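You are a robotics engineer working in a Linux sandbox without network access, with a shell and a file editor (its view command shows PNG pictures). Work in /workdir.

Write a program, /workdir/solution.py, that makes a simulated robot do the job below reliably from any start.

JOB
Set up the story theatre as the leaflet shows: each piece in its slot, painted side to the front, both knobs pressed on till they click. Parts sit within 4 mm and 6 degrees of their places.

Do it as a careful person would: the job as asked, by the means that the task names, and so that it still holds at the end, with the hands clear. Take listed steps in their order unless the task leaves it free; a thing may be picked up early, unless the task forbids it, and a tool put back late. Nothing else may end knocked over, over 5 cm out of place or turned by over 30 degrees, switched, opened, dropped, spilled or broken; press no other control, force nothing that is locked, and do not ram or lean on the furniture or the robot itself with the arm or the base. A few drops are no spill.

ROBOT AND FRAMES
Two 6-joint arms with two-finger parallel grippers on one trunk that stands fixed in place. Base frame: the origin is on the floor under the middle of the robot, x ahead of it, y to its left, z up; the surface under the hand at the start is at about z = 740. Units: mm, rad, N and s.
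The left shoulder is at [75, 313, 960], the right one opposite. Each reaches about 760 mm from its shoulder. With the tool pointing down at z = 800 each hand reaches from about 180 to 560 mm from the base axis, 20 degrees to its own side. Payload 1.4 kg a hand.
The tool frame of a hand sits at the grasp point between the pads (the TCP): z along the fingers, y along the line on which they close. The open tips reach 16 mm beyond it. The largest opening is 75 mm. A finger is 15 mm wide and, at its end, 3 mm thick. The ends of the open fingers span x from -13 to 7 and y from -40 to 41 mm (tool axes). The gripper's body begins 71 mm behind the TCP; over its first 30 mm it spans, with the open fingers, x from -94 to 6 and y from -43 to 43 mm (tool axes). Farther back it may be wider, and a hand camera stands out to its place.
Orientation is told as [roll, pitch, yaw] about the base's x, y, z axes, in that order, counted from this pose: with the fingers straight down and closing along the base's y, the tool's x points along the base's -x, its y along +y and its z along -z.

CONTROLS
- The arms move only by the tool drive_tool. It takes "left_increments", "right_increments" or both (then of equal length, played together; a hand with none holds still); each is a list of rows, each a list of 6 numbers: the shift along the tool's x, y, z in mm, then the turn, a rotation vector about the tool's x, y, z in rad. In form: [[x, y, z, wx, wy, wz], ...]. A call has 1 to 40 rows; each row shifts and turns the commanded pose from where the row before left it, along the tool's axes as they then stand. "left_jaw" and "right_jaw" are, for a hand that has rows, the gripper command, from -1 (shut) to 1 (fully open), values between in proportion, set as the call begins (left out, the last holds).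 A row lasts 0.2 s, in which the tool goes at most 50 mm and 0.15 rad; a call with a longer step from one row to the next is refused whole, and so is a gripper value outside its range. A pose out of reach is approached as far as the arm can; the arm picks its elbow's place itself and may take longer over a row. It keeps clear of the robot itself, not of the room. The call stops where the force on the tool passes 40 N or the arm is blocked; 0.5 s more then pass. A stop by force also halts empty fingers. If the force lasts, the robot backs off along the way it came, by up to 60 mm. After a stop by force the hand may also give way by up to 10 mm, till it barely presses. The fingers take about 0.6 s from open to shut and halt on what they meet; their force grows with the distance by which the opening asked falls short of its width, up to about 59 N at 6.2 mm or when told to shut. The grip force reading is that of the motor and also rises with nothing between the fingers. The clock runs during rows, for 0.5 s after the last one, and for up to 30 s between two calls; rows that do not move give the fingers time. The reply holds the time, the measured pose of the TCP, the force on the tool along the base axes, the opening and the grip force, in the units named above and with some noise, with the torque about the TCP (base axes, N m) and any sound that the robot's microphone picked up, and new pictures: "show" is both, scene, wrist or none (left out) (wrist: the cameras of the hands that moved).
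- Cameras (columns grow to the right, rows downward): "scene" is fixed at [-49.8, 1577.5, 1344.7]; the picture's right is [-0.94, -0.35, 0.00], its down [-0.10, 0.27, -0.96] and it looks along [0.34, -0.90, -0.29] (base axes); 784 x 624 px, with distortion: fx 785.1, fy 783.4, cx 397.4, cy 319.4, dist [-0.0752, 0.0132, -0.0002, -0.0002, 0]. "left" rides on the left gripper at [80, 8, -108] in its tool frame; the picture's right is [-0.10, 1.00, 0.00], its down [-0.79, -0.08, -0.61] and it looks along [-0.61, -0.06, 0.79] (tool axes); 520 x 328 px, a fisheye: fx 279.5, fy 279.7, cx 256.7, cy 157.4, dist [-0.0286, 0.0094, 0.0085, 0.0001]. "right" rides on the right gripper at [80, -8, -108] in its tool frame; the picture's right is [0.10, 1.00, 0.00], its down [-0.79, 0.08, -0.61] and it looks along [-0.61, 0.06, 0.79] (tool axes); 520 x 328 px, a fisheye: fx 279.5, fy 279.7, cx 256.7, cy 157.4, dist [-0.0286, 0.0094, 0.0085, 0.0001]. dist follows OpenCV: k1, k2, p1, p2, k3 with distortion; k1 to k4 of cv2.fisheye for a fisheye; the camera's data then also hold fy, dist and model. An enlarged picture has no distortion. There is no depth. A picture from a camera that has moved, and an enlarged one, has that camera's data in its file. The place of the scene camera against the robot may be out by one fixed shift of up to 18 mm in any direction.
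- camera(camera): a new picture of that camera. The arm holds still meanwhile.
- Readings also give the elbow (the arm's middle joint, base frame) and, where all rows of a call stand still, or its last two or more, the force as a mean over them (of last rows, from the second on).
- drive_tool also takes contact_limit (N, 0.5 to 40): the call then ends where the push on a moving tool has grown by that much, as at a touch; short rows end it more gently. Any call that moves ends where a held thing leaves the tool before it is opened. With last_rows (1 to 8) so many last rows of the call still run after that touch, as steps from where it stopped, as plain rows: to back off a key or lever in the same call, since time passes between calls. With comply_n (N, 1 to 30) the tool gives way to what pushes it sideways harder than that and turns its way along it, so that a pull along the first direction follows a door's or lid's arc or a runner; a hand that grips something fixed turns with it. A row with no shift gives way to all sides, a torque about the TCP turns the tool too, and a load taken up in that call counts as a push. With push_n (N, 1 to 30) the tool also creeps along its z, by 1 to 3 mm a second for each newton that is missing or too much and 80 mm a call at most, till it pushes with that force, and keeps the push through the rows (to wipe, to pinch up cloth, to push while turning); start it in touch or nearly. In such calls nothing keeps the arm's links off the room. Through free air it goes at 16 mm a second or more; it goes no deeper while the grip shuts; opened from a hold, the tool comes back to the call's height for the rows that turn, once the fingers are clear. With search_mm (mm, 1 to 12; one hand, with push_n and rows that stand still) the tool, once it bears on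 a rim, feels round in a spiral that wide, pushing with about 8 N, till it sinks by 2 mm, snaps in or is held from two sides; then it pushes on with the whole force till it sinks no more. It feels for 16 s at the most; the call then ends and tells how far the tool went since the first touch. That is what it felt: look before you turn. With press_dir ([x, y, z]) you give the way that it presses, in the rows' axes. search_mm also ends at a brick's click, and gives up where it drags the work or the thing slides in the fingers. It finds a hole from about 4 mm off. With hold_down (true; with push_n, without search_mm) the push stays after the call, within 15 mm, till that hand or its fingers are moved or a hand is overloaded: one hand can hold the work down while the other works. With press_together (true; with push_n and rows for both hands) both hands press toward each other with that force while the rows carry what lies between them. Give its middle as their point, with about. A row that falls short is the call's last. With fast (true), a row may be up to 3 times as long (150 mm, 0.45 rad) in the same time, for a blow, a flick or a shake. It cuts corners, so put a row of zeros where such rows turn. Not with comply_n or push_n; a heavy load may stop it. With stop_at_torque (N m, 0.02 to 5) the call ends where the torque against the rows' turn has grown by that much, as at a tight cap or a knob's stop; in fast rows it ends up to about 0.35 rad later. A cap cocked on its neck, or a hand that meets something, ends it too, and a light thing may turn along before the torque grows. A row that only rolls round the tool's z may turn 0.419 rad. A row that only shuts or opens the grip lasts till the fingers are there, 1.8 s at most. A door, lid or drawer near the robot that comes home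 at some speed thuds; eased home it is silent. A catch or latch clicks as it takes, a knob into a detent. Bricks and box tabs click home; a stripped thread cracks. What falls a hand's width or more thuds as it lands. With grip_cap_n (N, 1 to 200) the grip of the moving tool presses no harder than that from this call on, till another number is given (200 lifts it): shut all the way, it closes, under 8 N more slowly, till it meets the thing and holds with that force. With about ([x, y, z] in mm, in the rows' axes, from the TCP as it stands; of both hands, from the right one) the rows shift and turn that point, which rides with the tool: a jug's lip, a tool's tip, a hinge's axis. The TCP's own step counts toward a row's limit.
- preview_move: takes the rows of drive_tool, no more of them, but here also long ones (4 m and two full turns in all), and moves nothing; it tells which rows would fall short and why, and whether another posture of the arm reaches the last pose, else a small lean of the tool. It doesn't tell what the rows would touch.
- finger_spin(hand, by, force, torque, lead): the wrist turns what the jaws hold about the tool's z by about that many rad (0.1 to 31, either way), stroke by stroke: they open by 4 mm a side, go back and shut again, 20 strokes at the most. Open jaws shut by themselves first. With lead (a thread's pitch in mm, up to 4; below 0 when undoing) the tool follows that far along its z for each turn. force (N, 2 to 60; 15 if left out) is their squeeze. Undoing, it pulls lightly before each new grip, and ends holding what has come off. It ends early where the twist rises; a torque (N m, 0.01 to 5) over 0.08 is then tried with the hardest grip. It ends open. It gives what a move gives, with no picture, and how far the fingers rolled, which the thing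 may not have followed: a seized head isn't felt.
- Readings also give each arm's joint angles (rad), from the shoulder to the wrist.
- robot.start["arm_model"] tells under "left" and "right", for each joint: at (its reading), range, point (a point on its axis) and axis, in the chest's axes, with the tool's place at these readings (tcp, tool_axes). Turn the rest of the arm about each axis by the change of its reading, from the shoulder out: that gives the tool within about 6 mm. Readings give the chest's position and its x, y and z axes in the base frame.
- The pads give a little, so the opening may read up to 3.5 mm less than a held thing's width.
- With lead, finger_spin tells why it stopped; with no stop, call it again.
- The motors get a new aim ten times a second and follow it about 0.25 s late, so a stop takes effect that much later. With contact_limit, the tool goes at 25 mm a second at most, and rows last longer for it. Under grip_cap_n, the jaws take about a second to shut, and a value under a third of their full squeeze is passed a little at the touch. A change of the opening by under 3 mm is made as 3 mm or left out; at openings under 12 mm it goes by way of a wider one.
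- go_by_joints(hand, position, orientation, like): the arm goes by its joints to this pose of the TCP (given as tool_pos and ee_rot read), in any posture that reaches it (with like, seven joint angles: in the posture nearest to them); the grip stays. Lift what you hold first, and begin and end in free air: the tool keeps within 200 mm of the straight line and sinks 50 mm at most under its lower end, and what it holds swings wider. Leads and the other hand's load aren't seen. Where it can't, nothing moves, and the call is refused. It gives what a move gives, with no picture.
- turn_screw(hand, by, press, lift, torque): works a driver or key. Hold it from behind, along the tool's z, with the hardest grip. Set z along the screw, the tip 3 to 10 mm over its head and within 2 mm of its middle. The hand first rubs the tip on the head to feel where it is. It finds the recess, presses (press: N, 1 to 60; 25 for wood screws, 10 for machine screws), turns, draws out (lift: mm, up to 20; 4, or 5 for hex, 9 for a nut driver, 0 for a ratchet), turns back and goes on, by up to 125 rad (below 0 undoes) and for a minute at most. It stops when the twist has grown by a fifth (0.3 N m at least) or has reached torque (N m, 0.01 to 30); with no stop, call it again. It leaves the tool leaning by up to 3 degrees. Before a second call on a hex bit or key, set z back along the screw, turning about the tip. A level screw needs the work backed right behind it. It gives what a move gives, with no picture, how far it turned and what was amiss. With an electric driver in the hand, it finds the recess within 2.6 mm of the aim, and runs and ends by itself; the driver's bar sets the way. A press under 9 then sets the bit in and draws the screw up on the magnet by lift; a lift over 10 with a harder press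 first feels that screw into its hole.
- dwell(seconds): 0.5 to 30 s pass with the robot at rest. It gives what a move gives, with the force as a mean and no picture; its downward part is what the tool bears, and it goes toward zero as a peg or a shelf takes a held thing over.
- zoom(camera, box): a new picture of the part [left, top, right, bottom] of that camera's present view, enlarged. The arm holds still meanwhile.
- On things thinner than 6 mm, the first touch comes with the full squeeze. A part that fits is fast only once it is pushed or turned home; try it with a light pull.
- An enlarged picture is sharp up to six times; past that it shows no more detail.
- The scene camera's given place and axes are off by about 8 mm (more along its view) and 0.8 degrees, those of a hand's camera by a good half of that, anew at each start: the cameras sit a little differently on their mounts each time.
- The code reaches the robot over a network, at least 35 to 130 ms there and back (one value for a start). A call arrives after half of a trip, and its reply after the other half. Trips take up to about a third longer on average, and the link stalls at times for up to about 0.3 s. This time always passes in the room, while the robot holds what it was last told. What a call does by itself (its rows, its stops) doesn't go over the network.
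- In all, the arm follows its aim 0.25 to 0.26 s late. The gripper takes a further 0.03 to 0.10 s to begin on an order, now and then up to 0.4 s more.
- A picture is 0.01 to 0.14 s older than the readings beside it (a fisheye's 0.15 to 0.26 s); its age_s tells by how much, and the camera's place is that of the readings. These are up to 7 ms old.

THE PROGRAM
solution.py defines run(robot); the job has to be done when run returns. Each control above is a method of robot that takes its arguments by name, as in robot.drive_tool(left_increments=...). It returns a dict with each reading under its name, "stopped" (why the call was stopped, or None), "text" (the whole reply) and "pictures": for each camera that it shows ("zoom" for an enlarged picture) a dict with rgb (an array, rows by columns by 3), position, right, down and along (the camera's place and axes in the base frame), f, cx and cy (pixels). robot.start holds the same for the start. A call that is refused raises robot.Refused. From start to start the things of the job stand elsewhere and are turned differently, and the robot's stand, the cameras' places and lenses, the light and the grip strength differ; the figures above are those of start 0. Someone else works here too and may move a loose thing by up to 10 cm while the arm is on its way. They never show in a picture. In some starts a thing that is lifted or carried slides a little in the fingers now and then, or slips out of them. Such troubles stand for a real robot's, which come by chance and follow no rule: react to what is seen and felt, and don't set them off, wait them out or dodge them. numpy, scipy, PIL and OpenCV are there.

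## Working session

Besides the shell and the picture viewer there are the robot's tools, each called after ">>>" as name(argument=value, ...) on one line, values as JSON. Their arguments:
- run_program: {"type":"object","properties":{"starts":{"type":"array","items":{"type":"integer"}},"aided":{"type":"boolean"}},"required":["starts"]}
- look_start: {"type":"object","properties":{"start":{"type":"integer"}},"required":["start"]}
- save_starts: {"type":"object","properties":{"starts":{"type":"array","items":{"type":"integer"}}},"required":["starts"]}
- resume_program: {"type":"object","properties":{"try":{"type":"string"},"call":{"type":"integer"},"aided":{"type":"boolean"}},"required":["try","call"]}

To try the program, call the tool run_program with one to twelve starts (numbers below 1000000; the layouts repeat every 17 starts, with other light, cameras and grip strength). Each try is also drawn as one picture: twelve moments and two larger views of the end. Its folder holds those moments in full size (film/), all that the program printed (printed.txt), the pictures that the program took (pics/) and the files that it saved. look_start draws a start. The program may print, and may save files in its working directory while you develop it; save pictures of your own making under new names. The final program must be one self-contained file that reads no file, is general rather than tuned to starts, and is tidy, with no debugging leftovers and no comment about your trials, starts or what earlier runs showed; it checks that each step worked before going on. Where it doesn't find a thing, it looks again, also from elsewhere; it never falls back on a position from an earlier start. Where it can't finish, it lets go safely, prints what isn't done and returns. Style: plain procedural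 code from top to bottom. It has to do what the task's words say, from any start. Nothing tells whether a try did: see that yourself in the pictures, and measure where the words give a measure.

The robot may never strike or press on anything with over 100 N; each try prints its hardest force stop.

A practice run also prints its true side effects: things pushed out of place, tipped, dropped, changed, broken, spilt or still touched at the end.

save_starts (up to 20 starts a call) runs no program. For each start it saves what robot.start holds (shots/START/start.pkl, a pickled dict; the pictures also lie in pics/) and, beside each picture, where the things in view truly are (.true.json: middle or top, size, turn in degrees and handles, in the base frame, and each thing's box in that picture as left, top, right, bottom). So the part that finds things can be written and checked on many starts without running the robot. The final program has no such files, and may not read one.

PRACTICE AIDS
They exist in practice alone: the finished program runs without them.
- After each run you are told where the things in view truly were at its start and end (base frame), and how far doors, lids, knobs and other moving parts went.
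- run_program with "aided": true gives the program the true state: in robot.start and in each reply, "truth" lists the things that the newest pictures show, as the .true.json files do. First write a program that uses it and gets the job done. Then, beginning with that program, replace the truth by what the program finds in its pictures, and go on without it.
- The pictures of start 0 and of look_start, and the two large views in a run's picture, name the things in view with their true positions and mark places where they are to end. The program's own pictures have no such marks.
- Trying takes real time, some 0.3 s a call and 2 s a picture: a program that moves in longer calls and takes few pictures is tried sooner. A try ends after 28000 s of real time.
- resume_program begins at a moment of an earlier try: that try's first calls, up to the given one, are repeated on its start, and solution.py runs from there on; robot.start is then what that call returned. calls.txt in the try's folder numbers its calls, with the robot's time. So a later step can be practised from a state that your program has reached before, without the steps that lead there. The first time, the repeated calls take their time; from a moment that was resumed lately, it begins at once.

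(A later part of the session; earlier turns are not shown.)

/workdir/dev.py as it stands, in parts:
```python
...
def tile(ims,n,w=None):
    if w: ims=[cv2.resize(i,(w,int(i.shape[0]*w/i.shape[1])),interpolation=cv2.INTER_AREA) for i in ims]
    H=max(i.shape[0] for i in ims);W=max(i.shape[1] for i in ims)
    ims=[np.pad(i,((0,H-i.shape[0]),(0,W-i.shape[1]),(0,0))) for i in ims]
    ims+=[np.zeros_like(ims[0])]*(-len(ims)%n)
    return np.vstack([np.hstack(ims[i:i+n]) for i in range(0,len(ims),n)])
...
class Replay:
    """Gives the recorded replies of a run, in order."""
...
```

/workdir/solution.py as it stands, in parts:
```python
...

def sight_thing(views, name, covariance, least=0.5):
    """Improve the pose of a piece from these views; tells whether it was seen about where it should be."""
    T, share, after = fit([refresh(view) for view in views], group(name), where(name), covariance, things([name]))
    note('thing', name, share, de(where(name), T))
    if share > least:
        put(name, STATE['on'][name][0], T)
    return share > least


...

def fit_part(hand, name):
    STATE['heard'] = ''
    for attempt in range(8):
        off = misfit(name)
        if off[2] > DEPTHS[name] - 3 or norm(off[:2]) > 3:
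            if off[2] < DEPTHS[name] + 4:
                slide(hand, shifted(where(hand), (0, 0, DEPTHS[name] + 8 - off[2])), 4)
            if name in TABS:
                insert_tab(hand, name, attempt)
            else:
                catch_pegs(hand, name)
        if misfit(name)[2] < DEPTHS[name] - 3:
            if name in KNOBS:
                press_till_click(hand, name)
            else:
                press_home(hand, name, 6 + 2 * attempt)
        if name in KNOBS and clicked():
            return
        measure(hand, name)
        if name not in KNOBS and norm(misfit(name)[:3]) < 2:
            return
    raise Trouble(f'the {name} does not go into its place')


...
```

```bash
cd /workdir && cat runs/020_start43/log.txt | cut -c1-200 | grep -v "sight\|loose\|find " | head -40; echo; for s in 34 36 38 39 40; do echo == $s; grep -n "TROUBLE\|TEXT" runs/020_start$s/log.txt | cut -c1-170 | grep -v "pushed\|Pushed" | head -20; done
```

```text
[1] fingers l left 0.39
[2] fingers r right 0.94
[21] wider l tray 6 0.69 0.67 [ 0.17 -0.62 -0.  ]
[21] wider l tray 3 0.69 0.68 [ 1.42  2.16 -0.01]
[25] wider l tray 6 0.62 0.65 [-0.09  1.17  0.  ]
[25] wider l tray 3 0.62 0.63 [ 0.83 -0.11  0.01]
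[31] wider r tray 6 0.68 0.68 [-0.23 -1.06 -0.  ]
[31] wider r tray 3 0.68 0.71 [-2.52 -0.29 -0.01]
[31] (232.0, 0.0) {'stage': array([527., 153., 178.]), 'board': array([435., 448., -87.]), 'tray': array([ 470., -240.,  -80.]), 'arch': array([300.,  98.,  88.]), 'left knob': array([ 415., -327.,  1
[31] working place [329.96  47.92 -89.96]
[31] grasp right arch [1.68, -12, 0.0, 0.45, 0.45]
[40] at grasp [ 0.74  0.92  0.9  -0.01  0.26  0.2 ]
[41] shut 11.4 [0.46 0.72 0.76 0.01 0.14 0.32]
[42] lifted [ 0.86  0.53 -4.84] 11.4 None
[42]    TEXT stopped in row 5 (right hand): the held thing left the tool; the commanded pose is now the measured one
[43] TROUBLE ('the right arm was stopped on its way', 'board', 'stage', 'tray')
[43] TROUBLE the arch has slipped out
[43] Traceback (most recent call last):
  File "solution.py", line 1843, in dev_run
    try: body(Recorder(robot))
         ~~~~^^^^^^^^^^^^^^^^^
  File "solution.py", line 1862, in body
    attempt(bring_stage)
    ~~~~~~~^^^^^^^^^^^^^
  File "solution.py", line 1815, in attempt
    raise Trouble(problem)
<run_path>.Trouble: the arch has slipped out


== 34
70:[50]    TEXT stopped in row 4 (left hand): the force on the tool changed by as much as was asked; the commanded pose now lies on the row's line, as far along as the to
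318:[283] TROUBLE the board does not slide to its place
755:[682] TROUBLE the left pillar does not go into its place
762:[688] TROUBLE ('the stage is not where it had been', 'stage')
804:[721] TROUBLE the left pillar is not seen in the fingers
1121:[991]    TEXT heard: snap
1163:[1024]    TEXT heard: snap
== 36
523:[464]    TEXT left hand out of reach, approached as far as the arm can: row 1 (row 1: the arm can't take that pose from this posture; short by 0.0 mm and 0.052 rad)
543:[481] TROUBLE the left pillar is not seen in the fingers
745:[651] TROUBLE the left knob is not seen in the fingers
826:[711] TROUBLE the left knob is not seen in the fingers
973:[829] TROUBLE the left knob does not go into its place
1015:[860] TROUBLE the left knob is not seen in the fingers
1118:[938]    TEXT heard: snap
1128:[944] TROUBLE the left knob does not sit in its place
1212:[981] TROUBLE the left knob is nowhere to be seen
== 38
654:[580] TROUBLE the left knob was not where it had been
686:[608]    TEXT heard: snap
708:[621] TROUBLE the right knob was not where it had been
723:[630] TROUBLE the right knob was not where it had been
751:[653]    TEXT heard: snap
== 39
638:[570]    TEXT heard: snap
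678:[601]    TEXT heard: snap
== 40
531:[484] TROUBLE the left pillar is not seen in the fingers
693:[608] TROUBLE the arch does not go into its place
728:[632] TROUBLE the arch does not sit in its place
772:[653] TROUBLE the arch was not where it had been
783:[655]    TEXT left hand out of reach, approached as far as the arm can: row 18 (row 18: the arm would meet the robot's body; short by 7.0 mm and 0.087 rad)
848:[689] TROUBLE the arch is nowhere to be seen
```

```bash
cd /workdir && sed -n '690,850p' runs/020_start40/log.txt | cut -c1-170 | grep -v "wider\|find " | awk 'NR<100'; sed -n '600,692p' runs/020_start40/log.txt | grep -v "sight\|wider" | cut -c1-170
```

```text
[608] thing right pillar 0.88 [ 0.07  0.02  0.01 -0.27  1.92 -0.  ]
[608] thing arch 0.88 [-4.38 -0.21  0.48 -0.26  7.73  0.11]
[608] measured arch [ 1.58  0.23 13.4  -2.4   5.37  0.72]
[608] TROUBLE the arch does not go into its place
[615] sight r stage 0.75
[615] sight lz stage 0.71
[615] thing left pillar 0.69 [-0.08 -0.13 -0.03  3.65 -2.67  0.36]
[615] thing right pillar 0.74 [-0.05 -0.02 -0.01  1.54 -3.13  0.59]
[615] thing arch 0.67 [ 3.01  0.45 -1.04  0.84 -5.2  -0.08]
[615] measured arch [18.    2.64 40.89  1.97 -5.14 -2.54]
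[615] checkpoint above arch
[618] sight r stage 0.92
[618] sight lz stage 0.87
[618] thing left pillar 0.72 [-0.03 -0.02 -0.01 -0.02 -0.09  0.06]
[618] thing right pillar 0.85 [ 0.04  0.04 -0.    0.18 -0.05 -0.07]
[618] thing arch 0.77 [-1.55  0.35 -0.02  0.21 -0.46 -0.43]
[618] measured arch [ 2.62 -1.11 32.4   0.15 -1.34  0.26]
[622] over [-0.23 -0.06 26.23  0.08  0.1  -0.03]
[623]  peck [-0.08  0.42 16.16  0.16  0.19 -0.04] [ 0.07 -1.02  1.53] None
[624]  peck [0.55 0.68 4.23 0.04 0.17 0.13] [ 0.35 -1.02  2.54] None
[625]  peck [ 2.75 -1.45  1.02 -0.36 -0.36  0.02] [-0.59 -1.31  3.3 ] None
[626] pressed [ 6.95 -1.13  0.09 -0.56 -2.11  1.01] [ 0.82 -1.03  7.81] None
[628] sight r stage 0.92
[628] sight lz stage 0.7
[628] thing left pillar 0.75 [-0.03  0.    0.01 -2.01 -0.02  0.46]
[628] thing right pillar 0.89 [ 0.09  0.08  0.03 -1.43  1.53  0.06]
[628] thing arch 0.77 [-0.88 -0.24  0.93  0.17  2.24 -0.16]
[628] measured arch [-0.18  0.65  1.18 -0.43  0.14 -0.16]
[629] opened [-1.28 -0.09 -0.04 -0.16 -0.41 -0.  ]
[632] sight r stage 0.82
[632] sight lz stage 0.77
[632] thing arch 0.69 [-3.17  1.   -1.44  0.19 -0.23 -0.65]
[632] placed arch [-3.36  1.66 -0.26 -0.24 -0.09 -0.81]
[632] TROUBLE the arch does not sit in its place
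[632] grasp left arch [1.68, -12, 0.0, 0.45, 0.45]
[632] grasp right arch [1.68, -12, 0.0, 0.45, 0.45]
[636] sight l stage 0.84
[636] loose l arch 0.26 1.0 0.62 [271.33 -28.96 762.  ]
[638] sight r board 0.0
[638] sight r stage 0.64
[638] sight r tray 1.0
[638] loose r arch 0.34 0.83 0.82 [216.7  -22.95 739.97]
[640] sight r board 0.0
[640] sight r stage 0.63
[640] sight r tray 0.92
[640] loose r arch 0.37 0.87 0.74 [217.08 -27.38 739.95]
[643] sight l board 1.0
[643] sight l stage 0.62
[643] sight l tray 0.79
[645] sight r board 0.9
[645] sight r stage 0.75
[645] sight r tray 0.87
[645] loose r arch 0.54 0.57 0.44 [320.34  74.01 761.96]
[647] sight l board 1.0
[647] sight l stage 0.8
[647] sight l tray 0.84
[649] sight r board 1.0
[649] sight r stage 0.67
[649] sight r tray 0.83
[649] loose r arch 0.44 0.09 0.39 [284.25 135.55 739.96]
[651] sight l board 1.0
[651] sight l stage 0.65
[651] sight l tray 0.86
[653] sight r board 0.89
[653] sight r stage 0.76
[653] sight r tray 0.86
[653] loose r arch 0.61 0.65 0.46 [312.81 145.   739.98]
[653] TROUBLE the arch was not where it had been
[653] grasp left arch [1.61, -42, 0.0, 0.44, 0.45]
[653] grasp right arch [1.59, -12, 0.0, 0.33, 0.45]
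[655] sight l board 1.0
[655] sight l stage 0.7
[655] sight l tray 0.7
[655] loose l arch 0.17 0.0 0.5 [305.07 145.54 740.05]
[655]    TEXT left hand out of reach, approached as far as the arm can: row 18 (row 18: the arm would meet the robot's body; short by 7.0 mm and 0.087 rad)
[661] sight l board 1.0
[661] sight l stage 0.67
[661] sight l tray 0.73
[663] sight l board 1.0
[663] sight l stage 0.74
[663] sight l tray 0.0
[665] sight r board 0.98
[665] sight r stage 0.65
[665] sight r tray 0.0
[665] loose r arch 0.53 0.07 0.05 [284.34 132.91 739.95]
[667] sight l board 1.0
[667] sight l stage 0.8
[667] sight l tray 0.88
[669] sight r board 0.97
[669] sight r stage 0.72
[669] sight r tray 0.91
[669] loose r arch 0.53 0.09 0.18 [367.08 113.92 762.1 ]
[671] sight l board 1.0
[671] sight l stage 0.63
[671] sight l tray 0.88
[673] sight r board 1.0
[673] sight r stage 0.7
[673] sight r tray 0.85
[673] loose r arch 0.57 0.03 0.26 [279.42 135.74 739.97]
[554] thing right pillar 0.88 [ 0.64 -0.36 -0.55 -0.53 -0.29 -0.8 ]
[554] measured right pillar [ 0.83  0.3  -1.54 -0.55 -0.41 -1.26]
[555] opened [-0.61 -0.9   1.56  0.16 -0.11 -0.06]
[558] thing right pillar 0.78 [-0.18  0.46  0.69  0.6   0.19 -0.05]
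[558] placed right pillar [ 0.65  0.77 -0.85  0.04 -0.22 -1.3 ]
[558] checkpoint done right pillar
[558] grasp left arch [0, 0, 0, 0, 0]
[558] grasp right arch [1.64, -12, 0.0, 0.45, 0.45]
[561] loose r arch 0.78 0.9 0.78 [ 375.21 -325.46  745.55]
[561] loose r arch 0.79 0.9 0.78 [ 375.28 -325.43  745.52]
[564] loose r arch 0.89 0.79 0.83 [ 375.66 -324.96  745.35]
[565] at grasp [-0.29 -0.52 -0.19  0.14 -0.27  0.01]
[566] shut 11.3 [ 0.21 -1.46  0.11  0.11 -0.27  0.12]
[567] lifted [ 0.3   0.03 -4.73] 11.3 None
[573] thing left pillar 0.7 [ 0.01 -0.01  0.    0.03 -0.05  0.11]
[573] thing right pillar 0.91 [ 0.1   0.03 -0.   -0.35  0.24 -0.93]
[573] thing arch 0.85 [-1.63  0.03  0.84 -0.13  0.04  0.12]
[573] measured arch [-7.   -3.78 43.22 -1.1   1.18 -0.07]
[573] checkpoint above arch
[576] thing left pillar 0.71 [-0.02  0.    0.02 -0.07 -0.06 -0.71]
[576] thing right pillar 0.88 [ 0.06  0.02  0.    0.01  0.1  -0.37]
[576] thing arch 0.83 [-0.24  0.17  0.14  0.04  0.07 -0.  ]
[576] measured arch [-3.28  1.47 29.13  0.4   0.59  0.21]
[582] over [ 0.76 -0.06 27.07 -0.13 -0.24 -0.03]
[583]  peck [-2.21  0.81 25.44  0.06  0.44 -0.09] [3.49 3.99 2.73] None
[584]  peck [-4.16  1.75 23.76  0.18  0.84 -0.07] [3.64 3.76 3.06] None
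[585]  peck [-5.3   3.03 22.06  0.36  1.12 -0.03] [4.06 3.77 3.21] None
[587] thing left pillar 0.7 [-0.05 -0.06  0.02  2.16 -0.77 -0.58]
[587] thing right pillar 0.73 [ 0.03  0.01  0.    0.52 -1.38  0.05]
[587] thing arch 0.86 [-0.27 -0.08 -0.25 -0.29  0.74 -0.01]
[587] measured arch [-2.58 -0.37 21.65  0.04  1.92  0.35]
[588] pressed [ 6.09 -3.11 13.95 -1.19 -1.27  0.14] [ 1.05  0.69 11.35] None
[590] thing left pillar 0.62 [ 0.03  0.02 -0.   -1.66  1.19  0.4 ]
[590] thing right pillar 0.91 [ 0.11  0.03  0.01 -0.2   1.41  0.21]
[590] thing arch 0.83 [-3.94 -0.07  0.93  0.05  5.91  0.13]
[590] measured arch [-0.32  0.22 15.36 -1.24  4.63  0.17]
[591] pressed [ 4.91 -0.15 13.33  0.29 -1.04 -0.22] [ 0.15 -0.35 12.45] None
[593] thing left pillar 0.7 [ 0.01  0.01  0.01 -0.53  0.65 -0.2 ]
[593] thing right pillar 0.92 [ 0.03  0.02 -0.01 -0.13 -0.02  0.14]
[593] thing arch 0.84 [-3.55  0.02  0.84  0.22  6.1   0.01]
[593] measured arch [ 0.37  0.59 14.1   0.46  5.11  0.13]
[594] pressed [ 6.62  0.56 11.7  -0.16 -1.45  0.12] [ 0.17 -0.75 14.5 ] None
[596] thing left pillar 0.71 [-0.07  0.02  0.01 -0.74 -0.24 -0.89]
[596] thing right pillar 0.87 [ 0.04  0.02 -0.01 -0.23 -0.01  0.03]
[596] thing arch 0.83 [-3.52  0.05  1.5   0.17  6.7   0.26]
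[596] measured arch [ 1.72  0.79 13.36  0.01  5.26  0.24]
[597] pressed [ 7.1  -1.17 12.18 -0.07 -1.69  0.38] [-0.71 -0.91 15.6 ] None
[599] thing left pillar 0.64 [ 0.01  0.02  0.   -0.86  0.23 -0.04]
[599] thing right pillar 0.86 [ 0.07  0.03 -0.01 -0.56  0.61  0.04]
[599] thing arch 0.8 [-3.76  0.22  0.85  0.21  7.04 -0.  ]
[599] measured arch [ 1.89  0.87 13.43  0.14  5.26  0.28]
[600] pressed [ 5.99 -0.56 12.05 -0.45 -1.42  0.06] [-0.61 -0.54 17.46] None
[602] thing left pillar 0.71 [ 0.01  0.01  0.02 -0.44  0.23 -0.08]
[602] thing right pillar 0.89 [ 0.05  0.03 -0.01 -0.43 -0.03  0.11]
[602] thing arch 0.84 [-3.92 -0.09  1.4  -0.18  6.86 -0.06]
[602] measured arch [ 1.75  0.67 13.58 -0.64  5.35  0.31]
[603] pressed [ 5.71 -0.71 12.06 -0.39 -1.56  0.52] [-0.81 -0.62 17.57] None
[605] thing left pillar 0.65 [ 0.02  0.    0.01 -0.33  0.41  0.15]
[605] thing right pillar 0.89 [ 0.07  0.03 -0.   -0.29  0.51  0.01]
[605] thing arch 0.82 [-4.67 -0.41  0.72 -0.09  7.43 -0.16]
[605] measured arch [ 0.91  0.07 13.42 -0.58  5.73  0.39]
[606] pressed [ 5.27 -3.79 10.13 -1.72 -1.92  0.69] [-1.04 -0.59 19.66] None
[608] thing left pillar 0.64 [ 0.04  0.01  0.01 -0.76  1.81  0.14]
[608] thing right pillar 0.88 [ 0.07  0.02  0.01 -0.27  1.92 -0.  ]
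[608] thing arch 0.88 [-4.38 -0.21  0.48 -0.26  7.73  0.11]
[608] measured arch [ 1.58  0.23 13.4  -2.4   5.37  0.72]
```

```bash
cd /workdir && sed -n '700,1135p' runs/020_start36/log.txt | grep -v "wider\|sight\|checkp" | cut -c1-120 | awk 'NR<175'
```

```text
[620] measured left knob [-3.3   4.11  1.37  0.79  1.11  0.01]
[624] thing left knob 0.54 [ 0.69 -0.46 -0.62  0.01  0.02  0.  ]
[624] measured left knob [-2.71  2.53 16.4  -0.16  0.84  0.28]
[629] over [-0.41  0.08 10.2   0.25  0.22  0.  ]
[630]  peck [-3.34  1.79  9.62  0.72  1.02 -0.11] [2.36 5.05 3.1 ] None
[631]  peck [-6.68  3.5  10.09  1.1   1.87 -0.04] [1.08 2.21 3.29] None
[632]  peck [-8.67  3.59 10.14  1.34  2.27 -0.04] [1.12 2.38 3.81] None
[634] thing left knob 0.75 [ 0.65 -0.13  1.24  0.    0.   -0.  ]
[634] measured left knob [-4.27  1.46  7.4   1.05  1.74  0.27]
[638] thing left knob 0.67 [-0.45 -0.01 -0.02  0.01  0.01  0.  ]
[638] measured left knob [-4.19  1.75 17.45  0.15  0.7   0.22]
[642] over [-0.46 -0.17 10.96  0.1   0.3  -0.03]
[643]  peck [-2.4   0.91 10.9   0.37  0.74 -0.03] [1.11 2.75 3.73] None
[644]  peck [-4.26  1.39 10.75  0.63  1.19 -0.03] [0.9  2.4  3.98] None
[645]  peck [-5.92  2.74 10.76  0.81  1.49 -0.04] [0.57 1.56 4.96] None
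[647] thing left knob 0.71 [ 0.34 -0.22 -0.12  0.01  0.01  0.  ]
[647] measured left knob [-0.8  -0.98  9.29  1.76  0.68 -0.36]
[651] thing left knob 0.43 [ 4.44 -2.87 -2.03  0.    0.    0.  ]
[651] thing left knob 0.42 [ 4.52 -2.8  -2.07  0.03  0.06  0.  ]
[651] TROUBLE the left knob is not seen in the fingers
[656] thing left knob 0.58 [ 1.76 -1.18  0.7   0.   -0.    0.  ]
[656] measured left knob [ 3.7  -2.88 21.   -1.12 -0.95 -0.05]
[659] thing left knob 0.77 [-0.59  0.56  0.07  0.    0.    0.  ]
[659] measured left knob [ 3.33 -1.07 12.99 -0.34 -0.94 -0.16]
[662] over [-0.09  0.09 10.98  0.27  0.09 -0.14]
[663]  peck [-3.08  1.78  7.75  0.66  0.76  0.04] [-0.07 -0.4   1.73] None
[664]  peck [-3.35  2.82  6.6   0.84  0.8  -0.04] [ 0.21 -0.13  3.86] None
[665]  peck [-5.18  3.64  2.27  0.94  1.23 -0.06] [-0.59 -1.04  3.59] None
[667] thing left knob 0.76 [ 0.4   0.03 -0.04  0.01  0.01  0.  ]
[667] measured left knob [-1.91  3.11  2.38  1.13  1.13 -0.04]
[671] thing left knob 0.78 [-1.74  0.79 -0.73 -0.01 -0.01  0.  ]
[671] measured left knob [-2.87  1.84 15.06  0.22  0.21  0.22]
[672] over [-0.09 -0.04 10.09  0.16 -0.13  0.17]
[673]  peck [-2.63  0.95  9.75  0.45  0.57  0.23] [0.68 0.79 3.31] None
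[674]  peck [-3.4   1.56  9.88  0.55  0.72  0.12] [ 0.05 -1.06  3.27] None
[675]  peck [-6.11  2.48  9.82  0.86  1.28  0.12] [ 0.1  -0.82  3.32] None
[677] thing left knob 0.75 [ 0.99 -0.53  0.54  0.01  0.01 -0.  ]
[677] measured left knob [ 0.1  -0.08  9.01  1.73  0.58 -0.22]
[681] thing left knob 0.89 [-0.17 -0.13  0.12  0.    0.01  0.  ]
[681] measured left knob [-6.33  0.14 15.63 -0.91  1.15  0.94]
[687] over [-2.83  0.91 11.42  0.45  0.68  0.01]
[688]  peck [-3.02  0.99 11.61  0.44  0.69  0.01] [0.59 0.68 4.86] None
[689]  peck [-3.66  1.26 11.93  0.54  0.83  0.01] [0.56 0.59 4.19] None
[690]  peck [-4.96  3.04 11.42  0.99  1.31 -0.18] [0.12 0.06 4.23] None
[692] thing left knob 0.66 [-1.13  0.96 -0.88  0.    0.   -0.  ]
[692] measured left knob [-4.85  0.07  9.89  1.93  0.54 -0.34]
[696] thing left knob 0.57 [ 0.44 -0.38  0.3  -0.   -0.    0.  ]
[696] measured left knob [ 0.19  2.71 12.28 -1.47  0.39  0.04]
[702] over [-0.11  0.83 10.69  0.16  0.21 -0.02]
[703]  peck [-2.2   1.38 10.61  0.41  0.53 -0.05] [-0.17 -0.7   3.  ] None
[704]  peck [-3.66  2.49 10.86  0.58  1.02 -0.1 ] [-0.23  0.03  3.04] None
[705]  peck [-4.93  2.84 10.48  0.69  1.3  -0.07] [-0.33 -0.46  3.46] None
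[707] thing left knob 0.71 [ 2.73 -1.55  1.7   0.    0.   -0.  ]
[707] measured left knob [ 0.6   1.27  8.6   0.38  0.8  -0.04]
[711] thing left knob 0.44 [ 1.47 -1.28 -1.33 -0.   -0.   -0.  ]
[711] thing left knob 0.39 [ 1.84 -0.84 -2.76 -0.04 -0.07  0.  ]
[711] TROUBLE the left knob is not seen in the fingers
[719] thing left knob 0.57 [ 0.02  0.04 -2.21  0.01  0.02  0.  ]
[719] measured left knob [ 4.9  -2.24 16.81 -0.63 -1.69 -0.6 ]
[722] thing left knob 0.58 [-1.87  0.96  0.85 -0.   -0.01  0.  ]
[722] measured left knob [-0.73 -1.44 14.62 -0.1  -0.1  -0.31]
[728] over [-1.54  0.14 11.94  0.13  0.32  0.09]
[729]  peck [-2.85  1.05  8.87  0.34  0.68  0.2 ] [-0.87 -1.95  2.33] None
[730]  peck [-4.9   1.98  9.09  0.65  1.11  0.18] [0.32 1.04 4.7 ] None
[732] thing left knob 0.67 [-0.79  0.58 -0.4   0.01  0.02  0.  ]
[732] measured left knob [-0.19 -1.24  8.99  1.31  0.54 -0.17]
[736] thing left knob 0.46 [ 3.49 -2.3  -2.42  0.01  0.01  0.  ]
[736] measured left knob [-4.3   2.33 13.95 -0.54  0.93  0.21]
[742] over [ 0.79  0.07 10.86  0.08 -0.08 -0.  ]
[743]  peck [-6.54  3.48  9.09  0.94  1.49  0.05] [1.   2.09 3.4 ] None
[744]  peck [-8.39  4.18  9.1   1.19  2.02  0.08] [1.2  1.88 3.44] None
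[746] thing left knob 0.76 [-2.04  1.51  3.38  0.    0.01  0.  ]
[746] measured left knob [-5.66  3.22  5.41  0.65  1.09  0.37]
[750] thing left knob 0.76 [-0.42 -0.03 -0.1   0.01  0.01  0.  ]
[750] measured left knob [-2.07  2.83 18.46  0.43  0.31  0.17]
[751] over [ 0.38  0.31 10.73  0.18  0.24 -0.05]
[752]  peck [-1.93  1.49 10.36  0.5   0.8  -0.04] [2.16 5.45 4.07] None
[753]  peck [-4.06  1.94 10.48  0.68  1.3   0.03] [1.78 3.76 4.28] None
[754]  peck [-4.18  2.38 10.2   0.72  1.35 -0.09] [0.6  0.88 3.17] None
[756] thing left knob 0.7 [ 2.63 -1.63  2.12  0.01  0.01 -0.  ]
[756] measured left knob [ 2.28 -0.42  8.8   0.49  0.99  0.24]
[760] thing left knob 0.91 [-1.59  1.08 -1.21  0.    0.01  0.  ]
[760] measured left knob [-2.81  1.78 17.65 -0.22  0.46 -0.37]
[766] over [ 0.67 -0.43 10.33  0.07  0.03  0.23]
[767]  peck [-3.81  1.56  6.68  0.68  1.08  0.33] [3.05 7.58 2.68] None
[768]  peck [-4.93  2.05  6.6   0.88  1.43  0.34] [3.1  7.72 4.29] None
[770] thing left knob 0.77 [-0.83  0.65 -0.45 -0.   -0.01 -0.  ]
[770] measured left knob [-1.84  3.3   2.34  1.41  0.41 -0.35]
[774] thing left knob 0.7 [ 0.18 -0.03  0.03  0.    0.01 -0.  ]
[774] measured left knob [-4.7  -0.33 19.74 -0.08  0.87  0.35]
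[780] over [-0.54  0.5  11.23  0.15  0.15  0.07]
[781]  peck [ 0.88 -0.68 11.4  -0.18 -0.26  0.13] [0.32 1.29 3.76] None
[782]  peck [ 1.05 -1.09 11.43 -0.18 -0.26  0.19] [-0.57 -0.38  3.11] None
[783]  peck [ 1.42 -0.82 11.22 -0.23 -0.36  0.14] [-0.09  0.15  3.01] None
[785] thing left knob 0.5 [ 1.9  -1.   -1.29  0.01  0.02 -0.  ]
[785] measured left knob [-3.62 -2.75  9.89 -0.19 -0.35  0.28]
[789] thing left knob 0.73 [-1.74  0.88  1.47  0.01  0.02 -0.  ]
[789] measured left knob [ 5.31 -1.87  9.55 -0.   -1.92 -0.45]
[794] over [-0.06 -0.1  10.95 -0.09  0.06 -0.16]
[795]  peck [-1.01  0.49  5.29  0.06  0.35 -0.02] [0.89 2.65 2.65] None
[796]  peck [-4.53  2.62  1.82  0.51  1.18  0.01] [0.24 1.31 3.9 ] None
[797]  peck [-8.76  4.19  2.92  0.96  2.2  -0.03] [-0.33 -0.01  4.23] None
[799] thing left knob 0.65 [ 0.72 -0.55 -0.18 -0.   -0.01  0.  ]
[799] measured left knob [-3.03  3.6   0.78  1.81  1.49 -0.28]
[803] thing left knob 0.75 [-0.61  0.43  0.07  0.    0.   -0.  ]
[803] measured left knob [-1.7   2.05 16.69 -0.88  0.95 -0.04]
[809] over [ 0.53 -0.16 10.29  0.13  0.03  0.05]
[810]  peck [ 0.54 -0.22  4.79  0.12 -0.01  0.09] [1.09 2.47 0.97] None
[811]  peck [-1.92  0.67  4.61  0.4   0.5   0.11] [2.48 5.53 4.2 ] None
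[812] knob 6 [-7.77  3.83  3.62  1.05  2.    0.14] [-0.47 -0.47  7.54] None
[814] thing left knob 0.65 [-0.06 -0.03  0.46  0.01  0.02 -0.  ]
[814] measured left knob [-1.5   4.06  2.02  2.14  1.08 -0.35]
[818] thing left knob 0.84 [-0.18  0.06 -0.12  0.01  0.01 -0.  ]
[818] measured left knob [-4.56  0.62 14.4  -0.9   0.5   0.51]
[824] over [-2.23  0.71 11.31  0.31  0.54  0.04]
[825]  peck [-2.1   0.7  11.61  0.29  0.41  0.01] [-0.31 -0.95  3.73] None
[826]  peck [ 0.25 -0.58 11.63  0.07 -0.11  0.  ] [-1.1  -2.86  3.1 ] None
[827]  peck [-1.31  0.14 11.54  0.27  0.24  0.02] [-0.06 -0.47  3.75] None
[829] thing left knob 0.51 [ 3.02 -2.14 -0.82 -0.01 -0.02  0.  ]
[829] measured left knob [-4.71 -0.74 10.61  0.35  0.17  0.24]
[829] TROUBLE the left knob does not go into its place
[837] thing left knob 0.61 [-3.08  2.34 -1.03  0.02  0.04  0.  ]
[837] measured left knob [ 7.37  1.95 16.96 -0.68 -1.98 -1.9 ]
[840] thing left knob 0.77 [-0.61  0.12  0.93  0.    0.    0.  ]
[840] measured left knob [-2.01  0.28 17.25 -0.2  -0.01 -0.22]
[841] over [ 0.2  -0.48 10.04 -0.09  0.14  0.31]
[842]  peck [-4.7   1.85  9.41  0.51  1.21  0.33] [3.27 8.4  3.31] None
[843]  peck [-4.71  1.85  9.42  0.51  1.21  0.33] [3.3  7.87 4.35] None
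[845] thing left knob 0.66 [-0.75  0.36 -0.2   0.01  0.01 -0.  ]
[845] measured left knob [-0.74 -0.73  9.38  0.95  0.72  0.15]
[849] thing left knob 0.65 [-0.06 -0.03 -0.07  0.    0.   -0.  ]
[849] measured left knob [-3.71  0.97 18.29 -0.18  1.45  0.6 ]
[855] over [ 0.72 -0.12 10.49 -0.09 -0.05 -0.28]
[856]  peck [-1.22  0.87  9.81  0.02  0.35 -0.21] [-1.15 -3.01  2.08] None
[857]  peck [-6.59  2.71  9.92  0.53  1.47 -0.12] [ 0.07 -0.3   4.34] None
[858]  peck [-6.84  3.48  9.96  0.65  1.66 -0.23] [-1.17 -2.93  4.16] None
[860] thing left knob 0.44 [-4.02  2.12 -2.78  0.    0.    0.  ]
[860] thing left knob 0.37 [-7.53  3.81 -5.24 -0.05 -0.09  0.  ]
[860] TROUBLE the left knob is not seen in the fingers
[867] thing left knob 0.73 [-0.64  0.52 -0.37  0.01  0.01 -0.  ]
[867] measured left knob [-10.43   3.81  28.24  -0.72   1.96   0.81]
[870] thing left knob 0.65 [ 1.02 -0.67  0.73 -0.   -0.   -0.  ]
[870] measured left knob [ 3.27 -1.7  10.83 -0.84 -0.69  0.56]
[872] over [ 0.41  0.13 11.01  0.17 -0.19  0.14]
[873]  peck [-0.37  1.47  4.21  0.52  0.07 -0.02] [2.68 5.11 2.01] None
[874]  peck [-4.26  3.3   4.09  1.01  1.04  0.08] [2.2  4.5  3.51] None
[876] thing left knob 0.65 [-0.41  0.25 -0.19 -0.   -0.01 -0.  ]
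[876] measured left knob [-2.04  3.29  2.87  1.03  0.82  0.03]
[880] thing left knob 0.7 [-1.4   0.87 -0.78  0.01  0.01 -0.  ]
[880] measured left knob [-2.88  3.62 16.5   0.25  0.56 -0.07]
[881] over [-0.21  0.28 10.44 -0.08  0.07 -0.23]
[882]  peck [-0.21  0.28 10.45 -0.08  0.07 -0.23] [4.32 8.09 4.73] None
[883]  peck [-0.21  0.27 10.46 -0.08  0.07 -0.23] [4.37 8.02 4.35] None
[884]  peck [-0.2   0.27 10.46 -0.07  0.07 -0.23] [4.17 8.18 4.4 ] None
[886] thing left knob 0.76 [ 0.42 -0.48  0.25 -0.   -0.    0.  ]
[886] measured left knob [ 0.91 -0.35 10.2  -0.07 -0.01 -0.25]
[890] thing left knob 0.74 [ 0.21  0.08 -0.04  0.01  0.01 -0.  ]
[890] measured left knob [ 0.79 -1.69 16.92 -0.24 -0.12 -0.23]
[892] over [ 0.17 -0.01 10.15 -0.16 -0.04 -0.27]
[893]  peck [-6.3   3.23 11.42  0.75  1.55  0.04] [-0.34 -0.35  3.23] None
[894]  peck [-4.42  2.33 11.03  0.49  1.1   0.15] [-0.47 -0.32  2.55] None
[895]  peck [-6.03  2.81 11.07  0.65  1.47  0.19] [-0.5   0.28  3.42] None
[897] thing left knob 0.76 [ 0.49 -0.16  0.02  0.    0.   -0.  ]
[897] measured left knob [-2.26 -1.84  8.03  1.94  0.22 -0.18]
[901] thing left knob 0.73 [-0.23 -0.07  0.02  0.    0.01  0.  ]
[901] measured left knob [-5.04  2.6  15.51 -1.29  1.11  0.19]
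[907] over [ 0.96  0.54  9.44  0.04 -0.16 -0.05]
[908]  peck [ 1.74  0.08  4.05 -0.   -0.28 -0.05] [1.52 3.87 1.67] None
[909]  peck [-1.85  1.28  4.02  0.46  0.5  -0.05] [2.28 5.33 4.19] None
[910] knob 6 [-7.32  4.27  2.86  1.07  1.85 -0.07] [-0.78 -1.72  7.35] None
[912] thing left knob 0.69 [ 0.13  0.35  0.28 -0.   -0.   -0.  ]
[912] measured left knob [-3.59  4.2   0.82  2.06  0.95 -0.34]
[916] thing left knob 0.57 [-2.23  0.88 -1.05  0.01  0.02  0.  ]
[916] measured left knob [-3.32  0.2  15.76  0.44  0.07  0.3 ]
```

```bash
cd /workdir && f(){ awk -v a=$2 -v b=$3 '{n=substr($1,2)+0; if(n>=a&&n<=b)print}' runs/020_start$1/log.txt | grep -v "$4" | cut -c1-140; }; f 40 462 500 "wider\|checkp"; echo; f 36 452 490 "wider\|checkp\|sight"
```

```text
[462] sight l board 1.0
[463] over [0.9  0.11 0.31 0.13 0.1  0.16]
[465] sight l board 1.0
[465] in [ 1.2   0.83 -0.35 -0.03  0.16  0.17] None
[466] pinched 61.0
[467] slid [ -8.67 -14.32  -3.02  -2.94   1.3    1.54] [-6.46  2.3   0.25] None
[470] sight l board 1.0
[470] sight l stage 0.87
[470] sight l tray 0.0
[470] now [441.7  281.53 -91.35] [453.48 268.92 -94.36]
[470] grasp left left pillar [0, 0, 0, 0, 0]
[470] grasp right left pillar [1.58, -18, 0.0, 0.45, 0.4]
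[473] sight r tray 0.79
[473] thing left pillar 0.83 [-0.26  0.05  0.05 -0.02 -0.39  0.02]
[475] sight r tray 0.81
[475] thing left pillar 0.74 [-0.01 -0.   -0.01 -0.04 -0.04 -0.  ]
[476] at grasp [ 0.38 -0.74  0.22 -0.21  0.21 -0.4 ]
[477] shut 21.1 [ 0.13 -0.32  0.21 -0.15  0.21 -0.39]
[478] lifted [ 1.17 -0.61 -3.68] 21.1 None
[484] sight r stage 0.78
[484] sight lz stage 0.89
[484] thing left pillar 0.58 [-0.98  0.43  1.14  0.35  0.37 -0.05]
[484] thing left pillar 0.55 [-1.01  0.41  1.18  0.36  0.38  0.05]
[484] TROUBLE the left pillar is not seen in the fingers
[490] sight r stage 0.91
[490] sight lz stage 0.92
[490] thing left pillar 0.64 [-1.11  0.7   1.24  0.56  0.31 -0.57]
[490] measured left pillar [-2.03  3.33 32.12  1.09  0.36 -0.18]
[492] sight r stage 0.94
[495] corner (-1, 1) 10.52 [5.17 2.76 0.66]
[496]  key [3.5 2.8] [ 4.73  2.26 -1.24] [-10.53 -10.87  -1.14] [-0.22 -0.22  0.22] None
[497]  key [3.5 2.8] [ 5.44  2.25 -2.17] [-10.52 -10.98  -1.16] [0.13 1.28 3.71] None
[498]  key [3.5 2.8] [ 5.44  2.25 -2.17] [-10.52 -10.98  -1.16] [-0.14  0.38  3.64] None
[499]  key [-6.5  2.8] [ 2.31  0.4  -1.85] [-10.5  -12.24  -0.62] [3.5  6.47 2.65] None
[500]  key [-14.47   2.8 ] [-1.31 -1.37 -1.89] [-10.42 -13.05  -0.69] [3.51 6.17 2.38] None

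[452] thing right curtain 0.93 [ 0.14 -0.08 -1.08 -0.22 -0.67 -0.06]
[452] placed right curtain [ 0.04  0.35 -0.53 -0.35 -0.71 -0.12]
[452] way board 13 8.86
[452] pinch left [ -3.85 -80.    11.27   0.   -15.     0.  ] 61.6 6 13 13
[460] over [ 0.79 -0.47  0.63 -0.01  0.12  0.19]
[462] in [ 0.82 -1.41 -1.31  0.41  0.17 -0.19] None
[463] pinched 61.0
[464] slid [  3.1  -15.65  -4.67  -3.19  -0.58  -0.57] [-7.   -2.01  1.25] None
[464]    TEXT left hand out of reach, approached as far as the arm can: row 1 (row 1: the arm can't take that pose from this posture; short 
[467] now [468.48 382.54 -80.71] [481.67 388.87 -80.46]
[467] grasp left left pillar [0, 0, 0, 0, 0]
[467] grasp right left pillar [1.54, -30, 0.0, 0.45, 0.41]
[469] thing left pillar 0.91 [-0.12  0.07  0.09 -0.27 -0.04 -0.06]
[472] thing left pillar 0.84 [-0.02  0.03  0.09 -0.15  0.    0.07]
[473] at grasp [-0.53  0.02  0.1   0.04  0.21 -0.3 ]
[474] shut 21.1 [-0.39 -0.2   0.53  0.04  0.04 -0.2 ]
[475] lifted [-0.12 -0.07 -4.23] 21.1 None
[481] thing left pillar 0.58 [-0.11  0.2   0.95  0.56  0.01  0.18]
[481] thing left pillar 0.58 [-0.11  0.15  0.95  0.56  0.02  0.18]
[481] TROUBLE the left pillar is not seen in the fingers
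[486] thing left pillar 0.61 [ 0.07  1.36  0.98  1.02  0.01 -0.2 ]
[486] measured left pillar [-0.16 -2.56 27.85 -0.03  0.24 -0.16]
```

```bash
cd /workdir && f(){ awk -v a=$2 -v b=$3 '{n=substr($1,2)+0; if(n>=a&&n<=b)print}' runs/020_start$1/log.txt | grep -v "$4" | cut -c1-140; }; f 34 170 300 "wider\|checkp\|sight\|key\|thing\|TEXT\|over" | head -70
```

```text
[171] measured duck [-1.86 -4.1  10.12 21.83 -2.84 -1.05]
[171]   true [-1.26  0.92 -2.94]
[175] pressed [-0.8  -0.51  0.14 -0.1   0.44 -0.46] [-5.    5.09 12.05] None
[177] measured duck [ 0.06 -0.09  0.12 -0.03 -0.41  0.02]
[178] opened [-2.75  0.85  4.32  0.09 -0.8  -0.01]
[182] placed duck [-0.05 -0.08 -0.04  0.09  0.01 -0.04]
[182] grasp left sheep [1.46, 6, 0.0, 0.21, 0.43]
[182] grasp right sheep [0, 0, 0, 0, 0]
[182] way board 12 21.94
[182] pinch left [  0.   -45.    25.27  23.49  -0.   178.46] 8 40.0 12 12
[190] in [-1.27 -0.42 -0.37  0.08 -0.11 -0.45] None
[191] pinched 7.2
[192] slid [-4.81 17.34  1.88  3.4   1.06 -0.54] [6.85 3.06 4.3 ] None
[195] now [391.77 333.4  -85.13] [371.99 324.45 274.99]
[195] way board 4 21.87
[195] pinch left [  0.   -45.    25.27  23.49  -0.   178.46] 8 40.0 4 4
[202] in [-0.1  -0.64 -0.55  0.26 -0.09  0.1 ] None
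[203] pinched 7.2
[204] slid [-2.67 13.99  3.    2.61  0.48  0.56] [ 6.51  2.88 -2.78] None
[207] now [387.67 330.97 -84.24] [371.99 324.45 -85.03]
[207] way board 3 21.83
[207] pinch left [  0.   -45.    25.27  23.49  -0.   178.46] 8 40.0 3 3
[214] in [ 1.24 -0.67 -0.24  0.05  0.29  0.23] None
[215] pinched 7.2
[216] slid [-2.75 13.71  2.91  2.92  0.35  0.71] [ 6.29  2.98 -0.23] None
[219] now [387.83 330.83 -84.25] [371.99 324.45 -85.03]
[219] way board 3 21.82
[219] pinch left [  0.   -45.    25.27  23.49  -0.   178.46] 8 40.0 3 3
[226] in [-0.31 -0.48  0.25  0.28  0.15 -0.56] None
[227] pinched 7.2
[228] slid [-2.68 13.99  2.72  2.48  1.    0.13] [ 6.29  2.76 -2.57] None
[231] now [387.37 330.16 -84.24] [371.99 324.45 -85.03]
[231] way board 3 21.76
[231] pinch left [  0.   -45.    25.27  23.49  -0.   178.46] 8 40.0 3 3
[239] in [-1.42 -1.29 -2.11  0.24  0.   -0.28] None
[240] pinched 7.2
[241] slid [-3.02 13.38  2.37  2.57  0.4   0.47] [5.81 3.17 0.47] None
[244] now [387.4  329.77 -84.24] [371.99 324.45 -85.03]
[244] way board 3 21.68
[244] pinch left [  0.   -45.    25.27  23.49  -0.   178.46] 8 40.0 3 3
[252] in [ 0.12 -0.66 -1.7   0.09  0.08 -0.07] None
[253] pinched 7.2
[254] slid [-3.78 13.23  2.57  2.96  0.49  0.63] [ 5.8   2.02 -1.02] None
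[257] now [387.31 329.69 -84.26] [371.99 324.45 -85.03]
[257] way board 3 21.62
[257] pinch left [  0.   -45.    25.27  23.49  -0.   178.46] 8 40.0 3 3
[266] in [-0.37  0.73 -2.51  0.16  0.24  0.1 ] None
[267] pinched 7.2
[268] slid [-2.56 13.04  2.13  2.69  0.49  0.65] [6.6  2.29 0.71] None
[271] now [386.82 329.19 -84.33] [371.99 324.45 -85.03]
[271] way board 3 21.55
[271] pinch left [  0.   -45.    25.27  23.49  -0.   178.46] 8 40.0 3 3
[278] in [-0.63 -2.86  0.28  0.44 -0.12  0.08] None
[279] pinched 7.2
[280] slid [-1.73 13.47  1.8   2.41  0.55  0.56] [4.57 3.88 4.62] None
[283] now [387.59 328.9  -84.38] [371.99 324.45 -85.03]
[283] TROUBLE the board does not slide to its place
[283] grasp left sheep [1.65, 0, 0.0, 0.45, 0.44]
[283] grasp right sheep [0, 0, 0, 0, 0]
[290] at grasp [ 0.27 -0.27  0.42  0.08 -0.15  0.03]
[291] shut 7.2 [-0.43  0.29  0.63 -0.14 -0.19  0.19]
[292] lifted [ 0.12  0.09 -3.7 ] 7.2 None
[299] measured sheep [ 1.94  1.71 28.84 -0.36  1.9   0.58]
```

```bash
cd /workdir && cat dev.py | head -90; ls runs/020_start36/ | head -50 | tr '\n' ' '; ls runs/020_start36/pics | wc -l; ls runs/020_start36/pics | sed -n '300,305p'
```

```text
import glob,pickle,json,time
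for _f in sorted(glob.glob('/workdir/src/*.py')): exec(compile(open(_f).read(),_f,'exec'))
np.set_printoptions(precision=2,suppress=True,linewidth=200)
def note(*a): print(a[0],*[np.round(x,2) if isinstance(x,float) else x for x in a[2:]])
def draw(view,parts,scene=(),scale=2,img=None,col=(255,0,255),most=3000):
    im=cv2.resize(view['rgb'][:,:,::-1],None,fx=scale,fy=scale,interpolation=cv2.INTER_CUBIC) if img is None else img
    rows=seen_edges(view,parts,np.eye(4),scene,most)
    for u in (pixels(view,rows[:,:3])+.5)*scale-.5:
        cv2.circle(im,(int(round(u[0])),int(round(u[1]))),0 if scale<2 else 1,col,-1)
    return im
def tile(ims,n,w=None):
    if w: ims=[cv2.resize(i,(w,int(i.shape[0]*w/i.shape[1])),interpolation=cv2.INTER_AREA) for i in ims]
    H=max(i.shape[0] for i in ims);W=max(i.shape[1] for i in ims)
    ims=[np.pad(i,((0,H-i.shape[0]),(0,W-i.shape[1]),(0,0))) for i in ims]
    ims+=[np.zeros_like(ims[0])]*(-len(ims)%n)
    return np.vstack([np.hstack(ims[i:i+n]) for i in range(0,len(ims),n)])
def dg(v): return np.r_[v[:3],np.degrees(v[3:])]
def loadpic(path):
    p=json.load(open(path[:-4]+'.json'));p['rgb']=cv2.imread(path)[:,:,::-1].copy();return make_view(p)
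class Replay:
    """Gives the recorded replies of a run, in order."""
    class Refused(Exception): pass
    def __init__(s,d,at=0):
        s.start,s.rec=pickle.load(open(d+'/rec.pkl','rb'));s.i=at;s.d=d
        fs=[f for f in sorted(glob.glob(d+'/pics/*.png'),key=lambda f:int(f.split('/')[-1].split('_')[0])) if not f.split('/')[-1].startswith('000_')]
        s.file={};k=len(fs)-sum(len(r[2].get('pictures',{})) for r in s.rec)
        for i,r in enumerate(s.rec):
            for c in r[2].get('pictures',{}): s.file[i,c]=fs[k];k+=1
    def get(s,i):
        r=dict(s.rec[i][2]);r['pictures']={c:dict(p,rgb=cv2.imread(s.file[i,c])[:,:,::-1].copy()) for c,p in r.get('pictures',{}).items()};return r
    def __getattr__(s,n):
        def f(**k):
            assert s.rec[s.i][0]==n,(s.i,n,s.rec[s.i][0]);s.i+=1;return s.get(s.i-1)
        return f
def load_state(d,n):
    STATE.clear();STATE.update(pickle.load(open(f'{d}/state_{n}.pkl','rb')));STATE['robot']=Replay(d,n)
def pic(d,*calls,w=None,n=3,out='v/a.png'):
    R=Replay(d);cv2.imwrite(out,tile([p['rgb'][:,:,::-1] for i in calls for p in R.get(i-1)['pictures'].values()],n,w))
calls.txt film film.png log.txt pics printed.txt rec.pkl solution.py state_104.pkl state_127.pkl state_140.pkl state_201.pkl state_214.pkl state_241.pkl state_255.pkl state_282.pkl state_295.pkl state_321.pkl state_348.pkl state_375.pkl state_389.pkl state_411.pkl state_426.pkl state_452.pkl state_486.pkl state_511.pkl state_528.pkl state_556.pkl state_575.pkl state_592.pkl state_61.pkl state_610.pkl state_656.pkl state_719.pkl state_837.pkl state_867.pkl state_88.pkl 596
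497_zoom.png
501_left.json
501_left.png
502_zoom.json
502_zoom.png
505_left.json
```

```bash
cd /workdir && cat > rp.py <<'E'
"""replay helpers: G=load(run, n) gives the run's own code with the state at checkpoint n"""
import dev,pickle,numpy as np,cv2,glob,sys
from dev import Replay,tile
def load(run,n=None,code=None):
    d=glob.glob(f'/workdir/runs/{run}*')[0]
    G={'__name__':'x'};exec(compile(open(code or d+'/solution.py').read(),'sol','exec'),G)
    R=Replay(d,n or 0);G['R']=R
    if n: G['STATE'].update(pickle.load(open(f'{d}/state_{n}.pkl','rb')));G['STATE']['robot']=R
    G['checkpoint']=lambda t:None
    G['note']=lambda *a:None
    return G
def over(G,view,names,scale=2,cols=((255,0,255),(0,255,0),(0,0,255),(255,255,0))):
    im=cv2.resize(view['rgb'][:,:,::-1],None,fx=scale,fy=scale,interpolation=cv2.INTER_CUBIC)
    for n,c in zip(names,cols):
        rows=G['seen_edges'](view,[(G['MODELS'][n],G['where'](n))],np.eye(4),G['things']([n]),1500)
        for u in (G['pixels'](view,rows[:,:3])+.5)*scale-.5: cv2.circle(im,(int(round(u[0])),int(round(u[1]))),0,c,-1)
    return im
def crop(G,view,im,pt,scale,half):
    u,v=np.int32(G['pixels'](view,np.array(pt))*scale);im=np.pad(im,((half,half),(half,half),(0,0)))
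    return im[v:v+2*half,u:u+2*half]
E
cat > t10.py <<'E'
from rp import *
G=load('020_start36',656);ims=[]
st=G['sight_thing']
def hook(views,name,*a):
    r=st(views,name,*a)
    if G['R'].i in(659,667,677):
        for v in views:
            s=1.5 if 'model' not in v else 4
            ims.append(crop(G,v,over(G,v,[name,'arch','left pillar'],s),G['where'](name)[:3,3],s,190))
    return r
G['sight_thing']=hook
try: G['fit_part']('right','left knob')
except Exception as e: print(repr(e))
cv2.imwrite('v/a.png',tile(ims[::2]+ims[1::2],3))
E
python t10.py; grep "grasp.*knob" runs/020_*/log.txt | grep -v "0, 0, 0"
```

```text
Trouble('the left knob is not seen in the fingers')
runs/020_start34/log.txt:[913] grasp right left knob [1.43, -30, 3.0, 0.4, 0.4]
runs/020_start34/log.txt:[997] grasp right right knob [1.58, -12, 0.0, 0.39, 0.39]
runs/020_start36/log.txt:[592] grasp right left knob [1.41, -30, 3.0, 0.4, 0.38]
runs/020_start36/log.txt:[944] grasp left left knob [1.74, -18, 0.0, 0.38, 0.38]
runs/020_start36/log.txt:[944] grasp right left knob [1.58, -36, 3.0, 0.41, 0.38]
runs/020_start38/log.txt:[572] grasp right left knob [1.55, -18, 0.0, 0.38, 0.38]
runs/020_start38/log.txt:[580] grasp right left knob [1.56, -18, 0.0, 0.38, 0.38]
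runs/020_start38/log.txt:[613] grasp right right knob [1.59, -12, 0.0, 0.39, 0.39]
runs/020_start38/log.txt:[621] grasp right right knob [1.62, -12, 0.0, 0.39, 0.39]
runs/020_start38/log.txt:[630] grasp right right knob [1.64, -12, 0.0, 0.39, 0.39]
runs/020_start39/log.txt:[541] grasp right left knob [1.51, -18, 0.0, 0.38, 0.36]
runs/020_start39/log.txt:[575] grasp right right knob [1.58, -12, 0.0, 0.39, 0.39]
```

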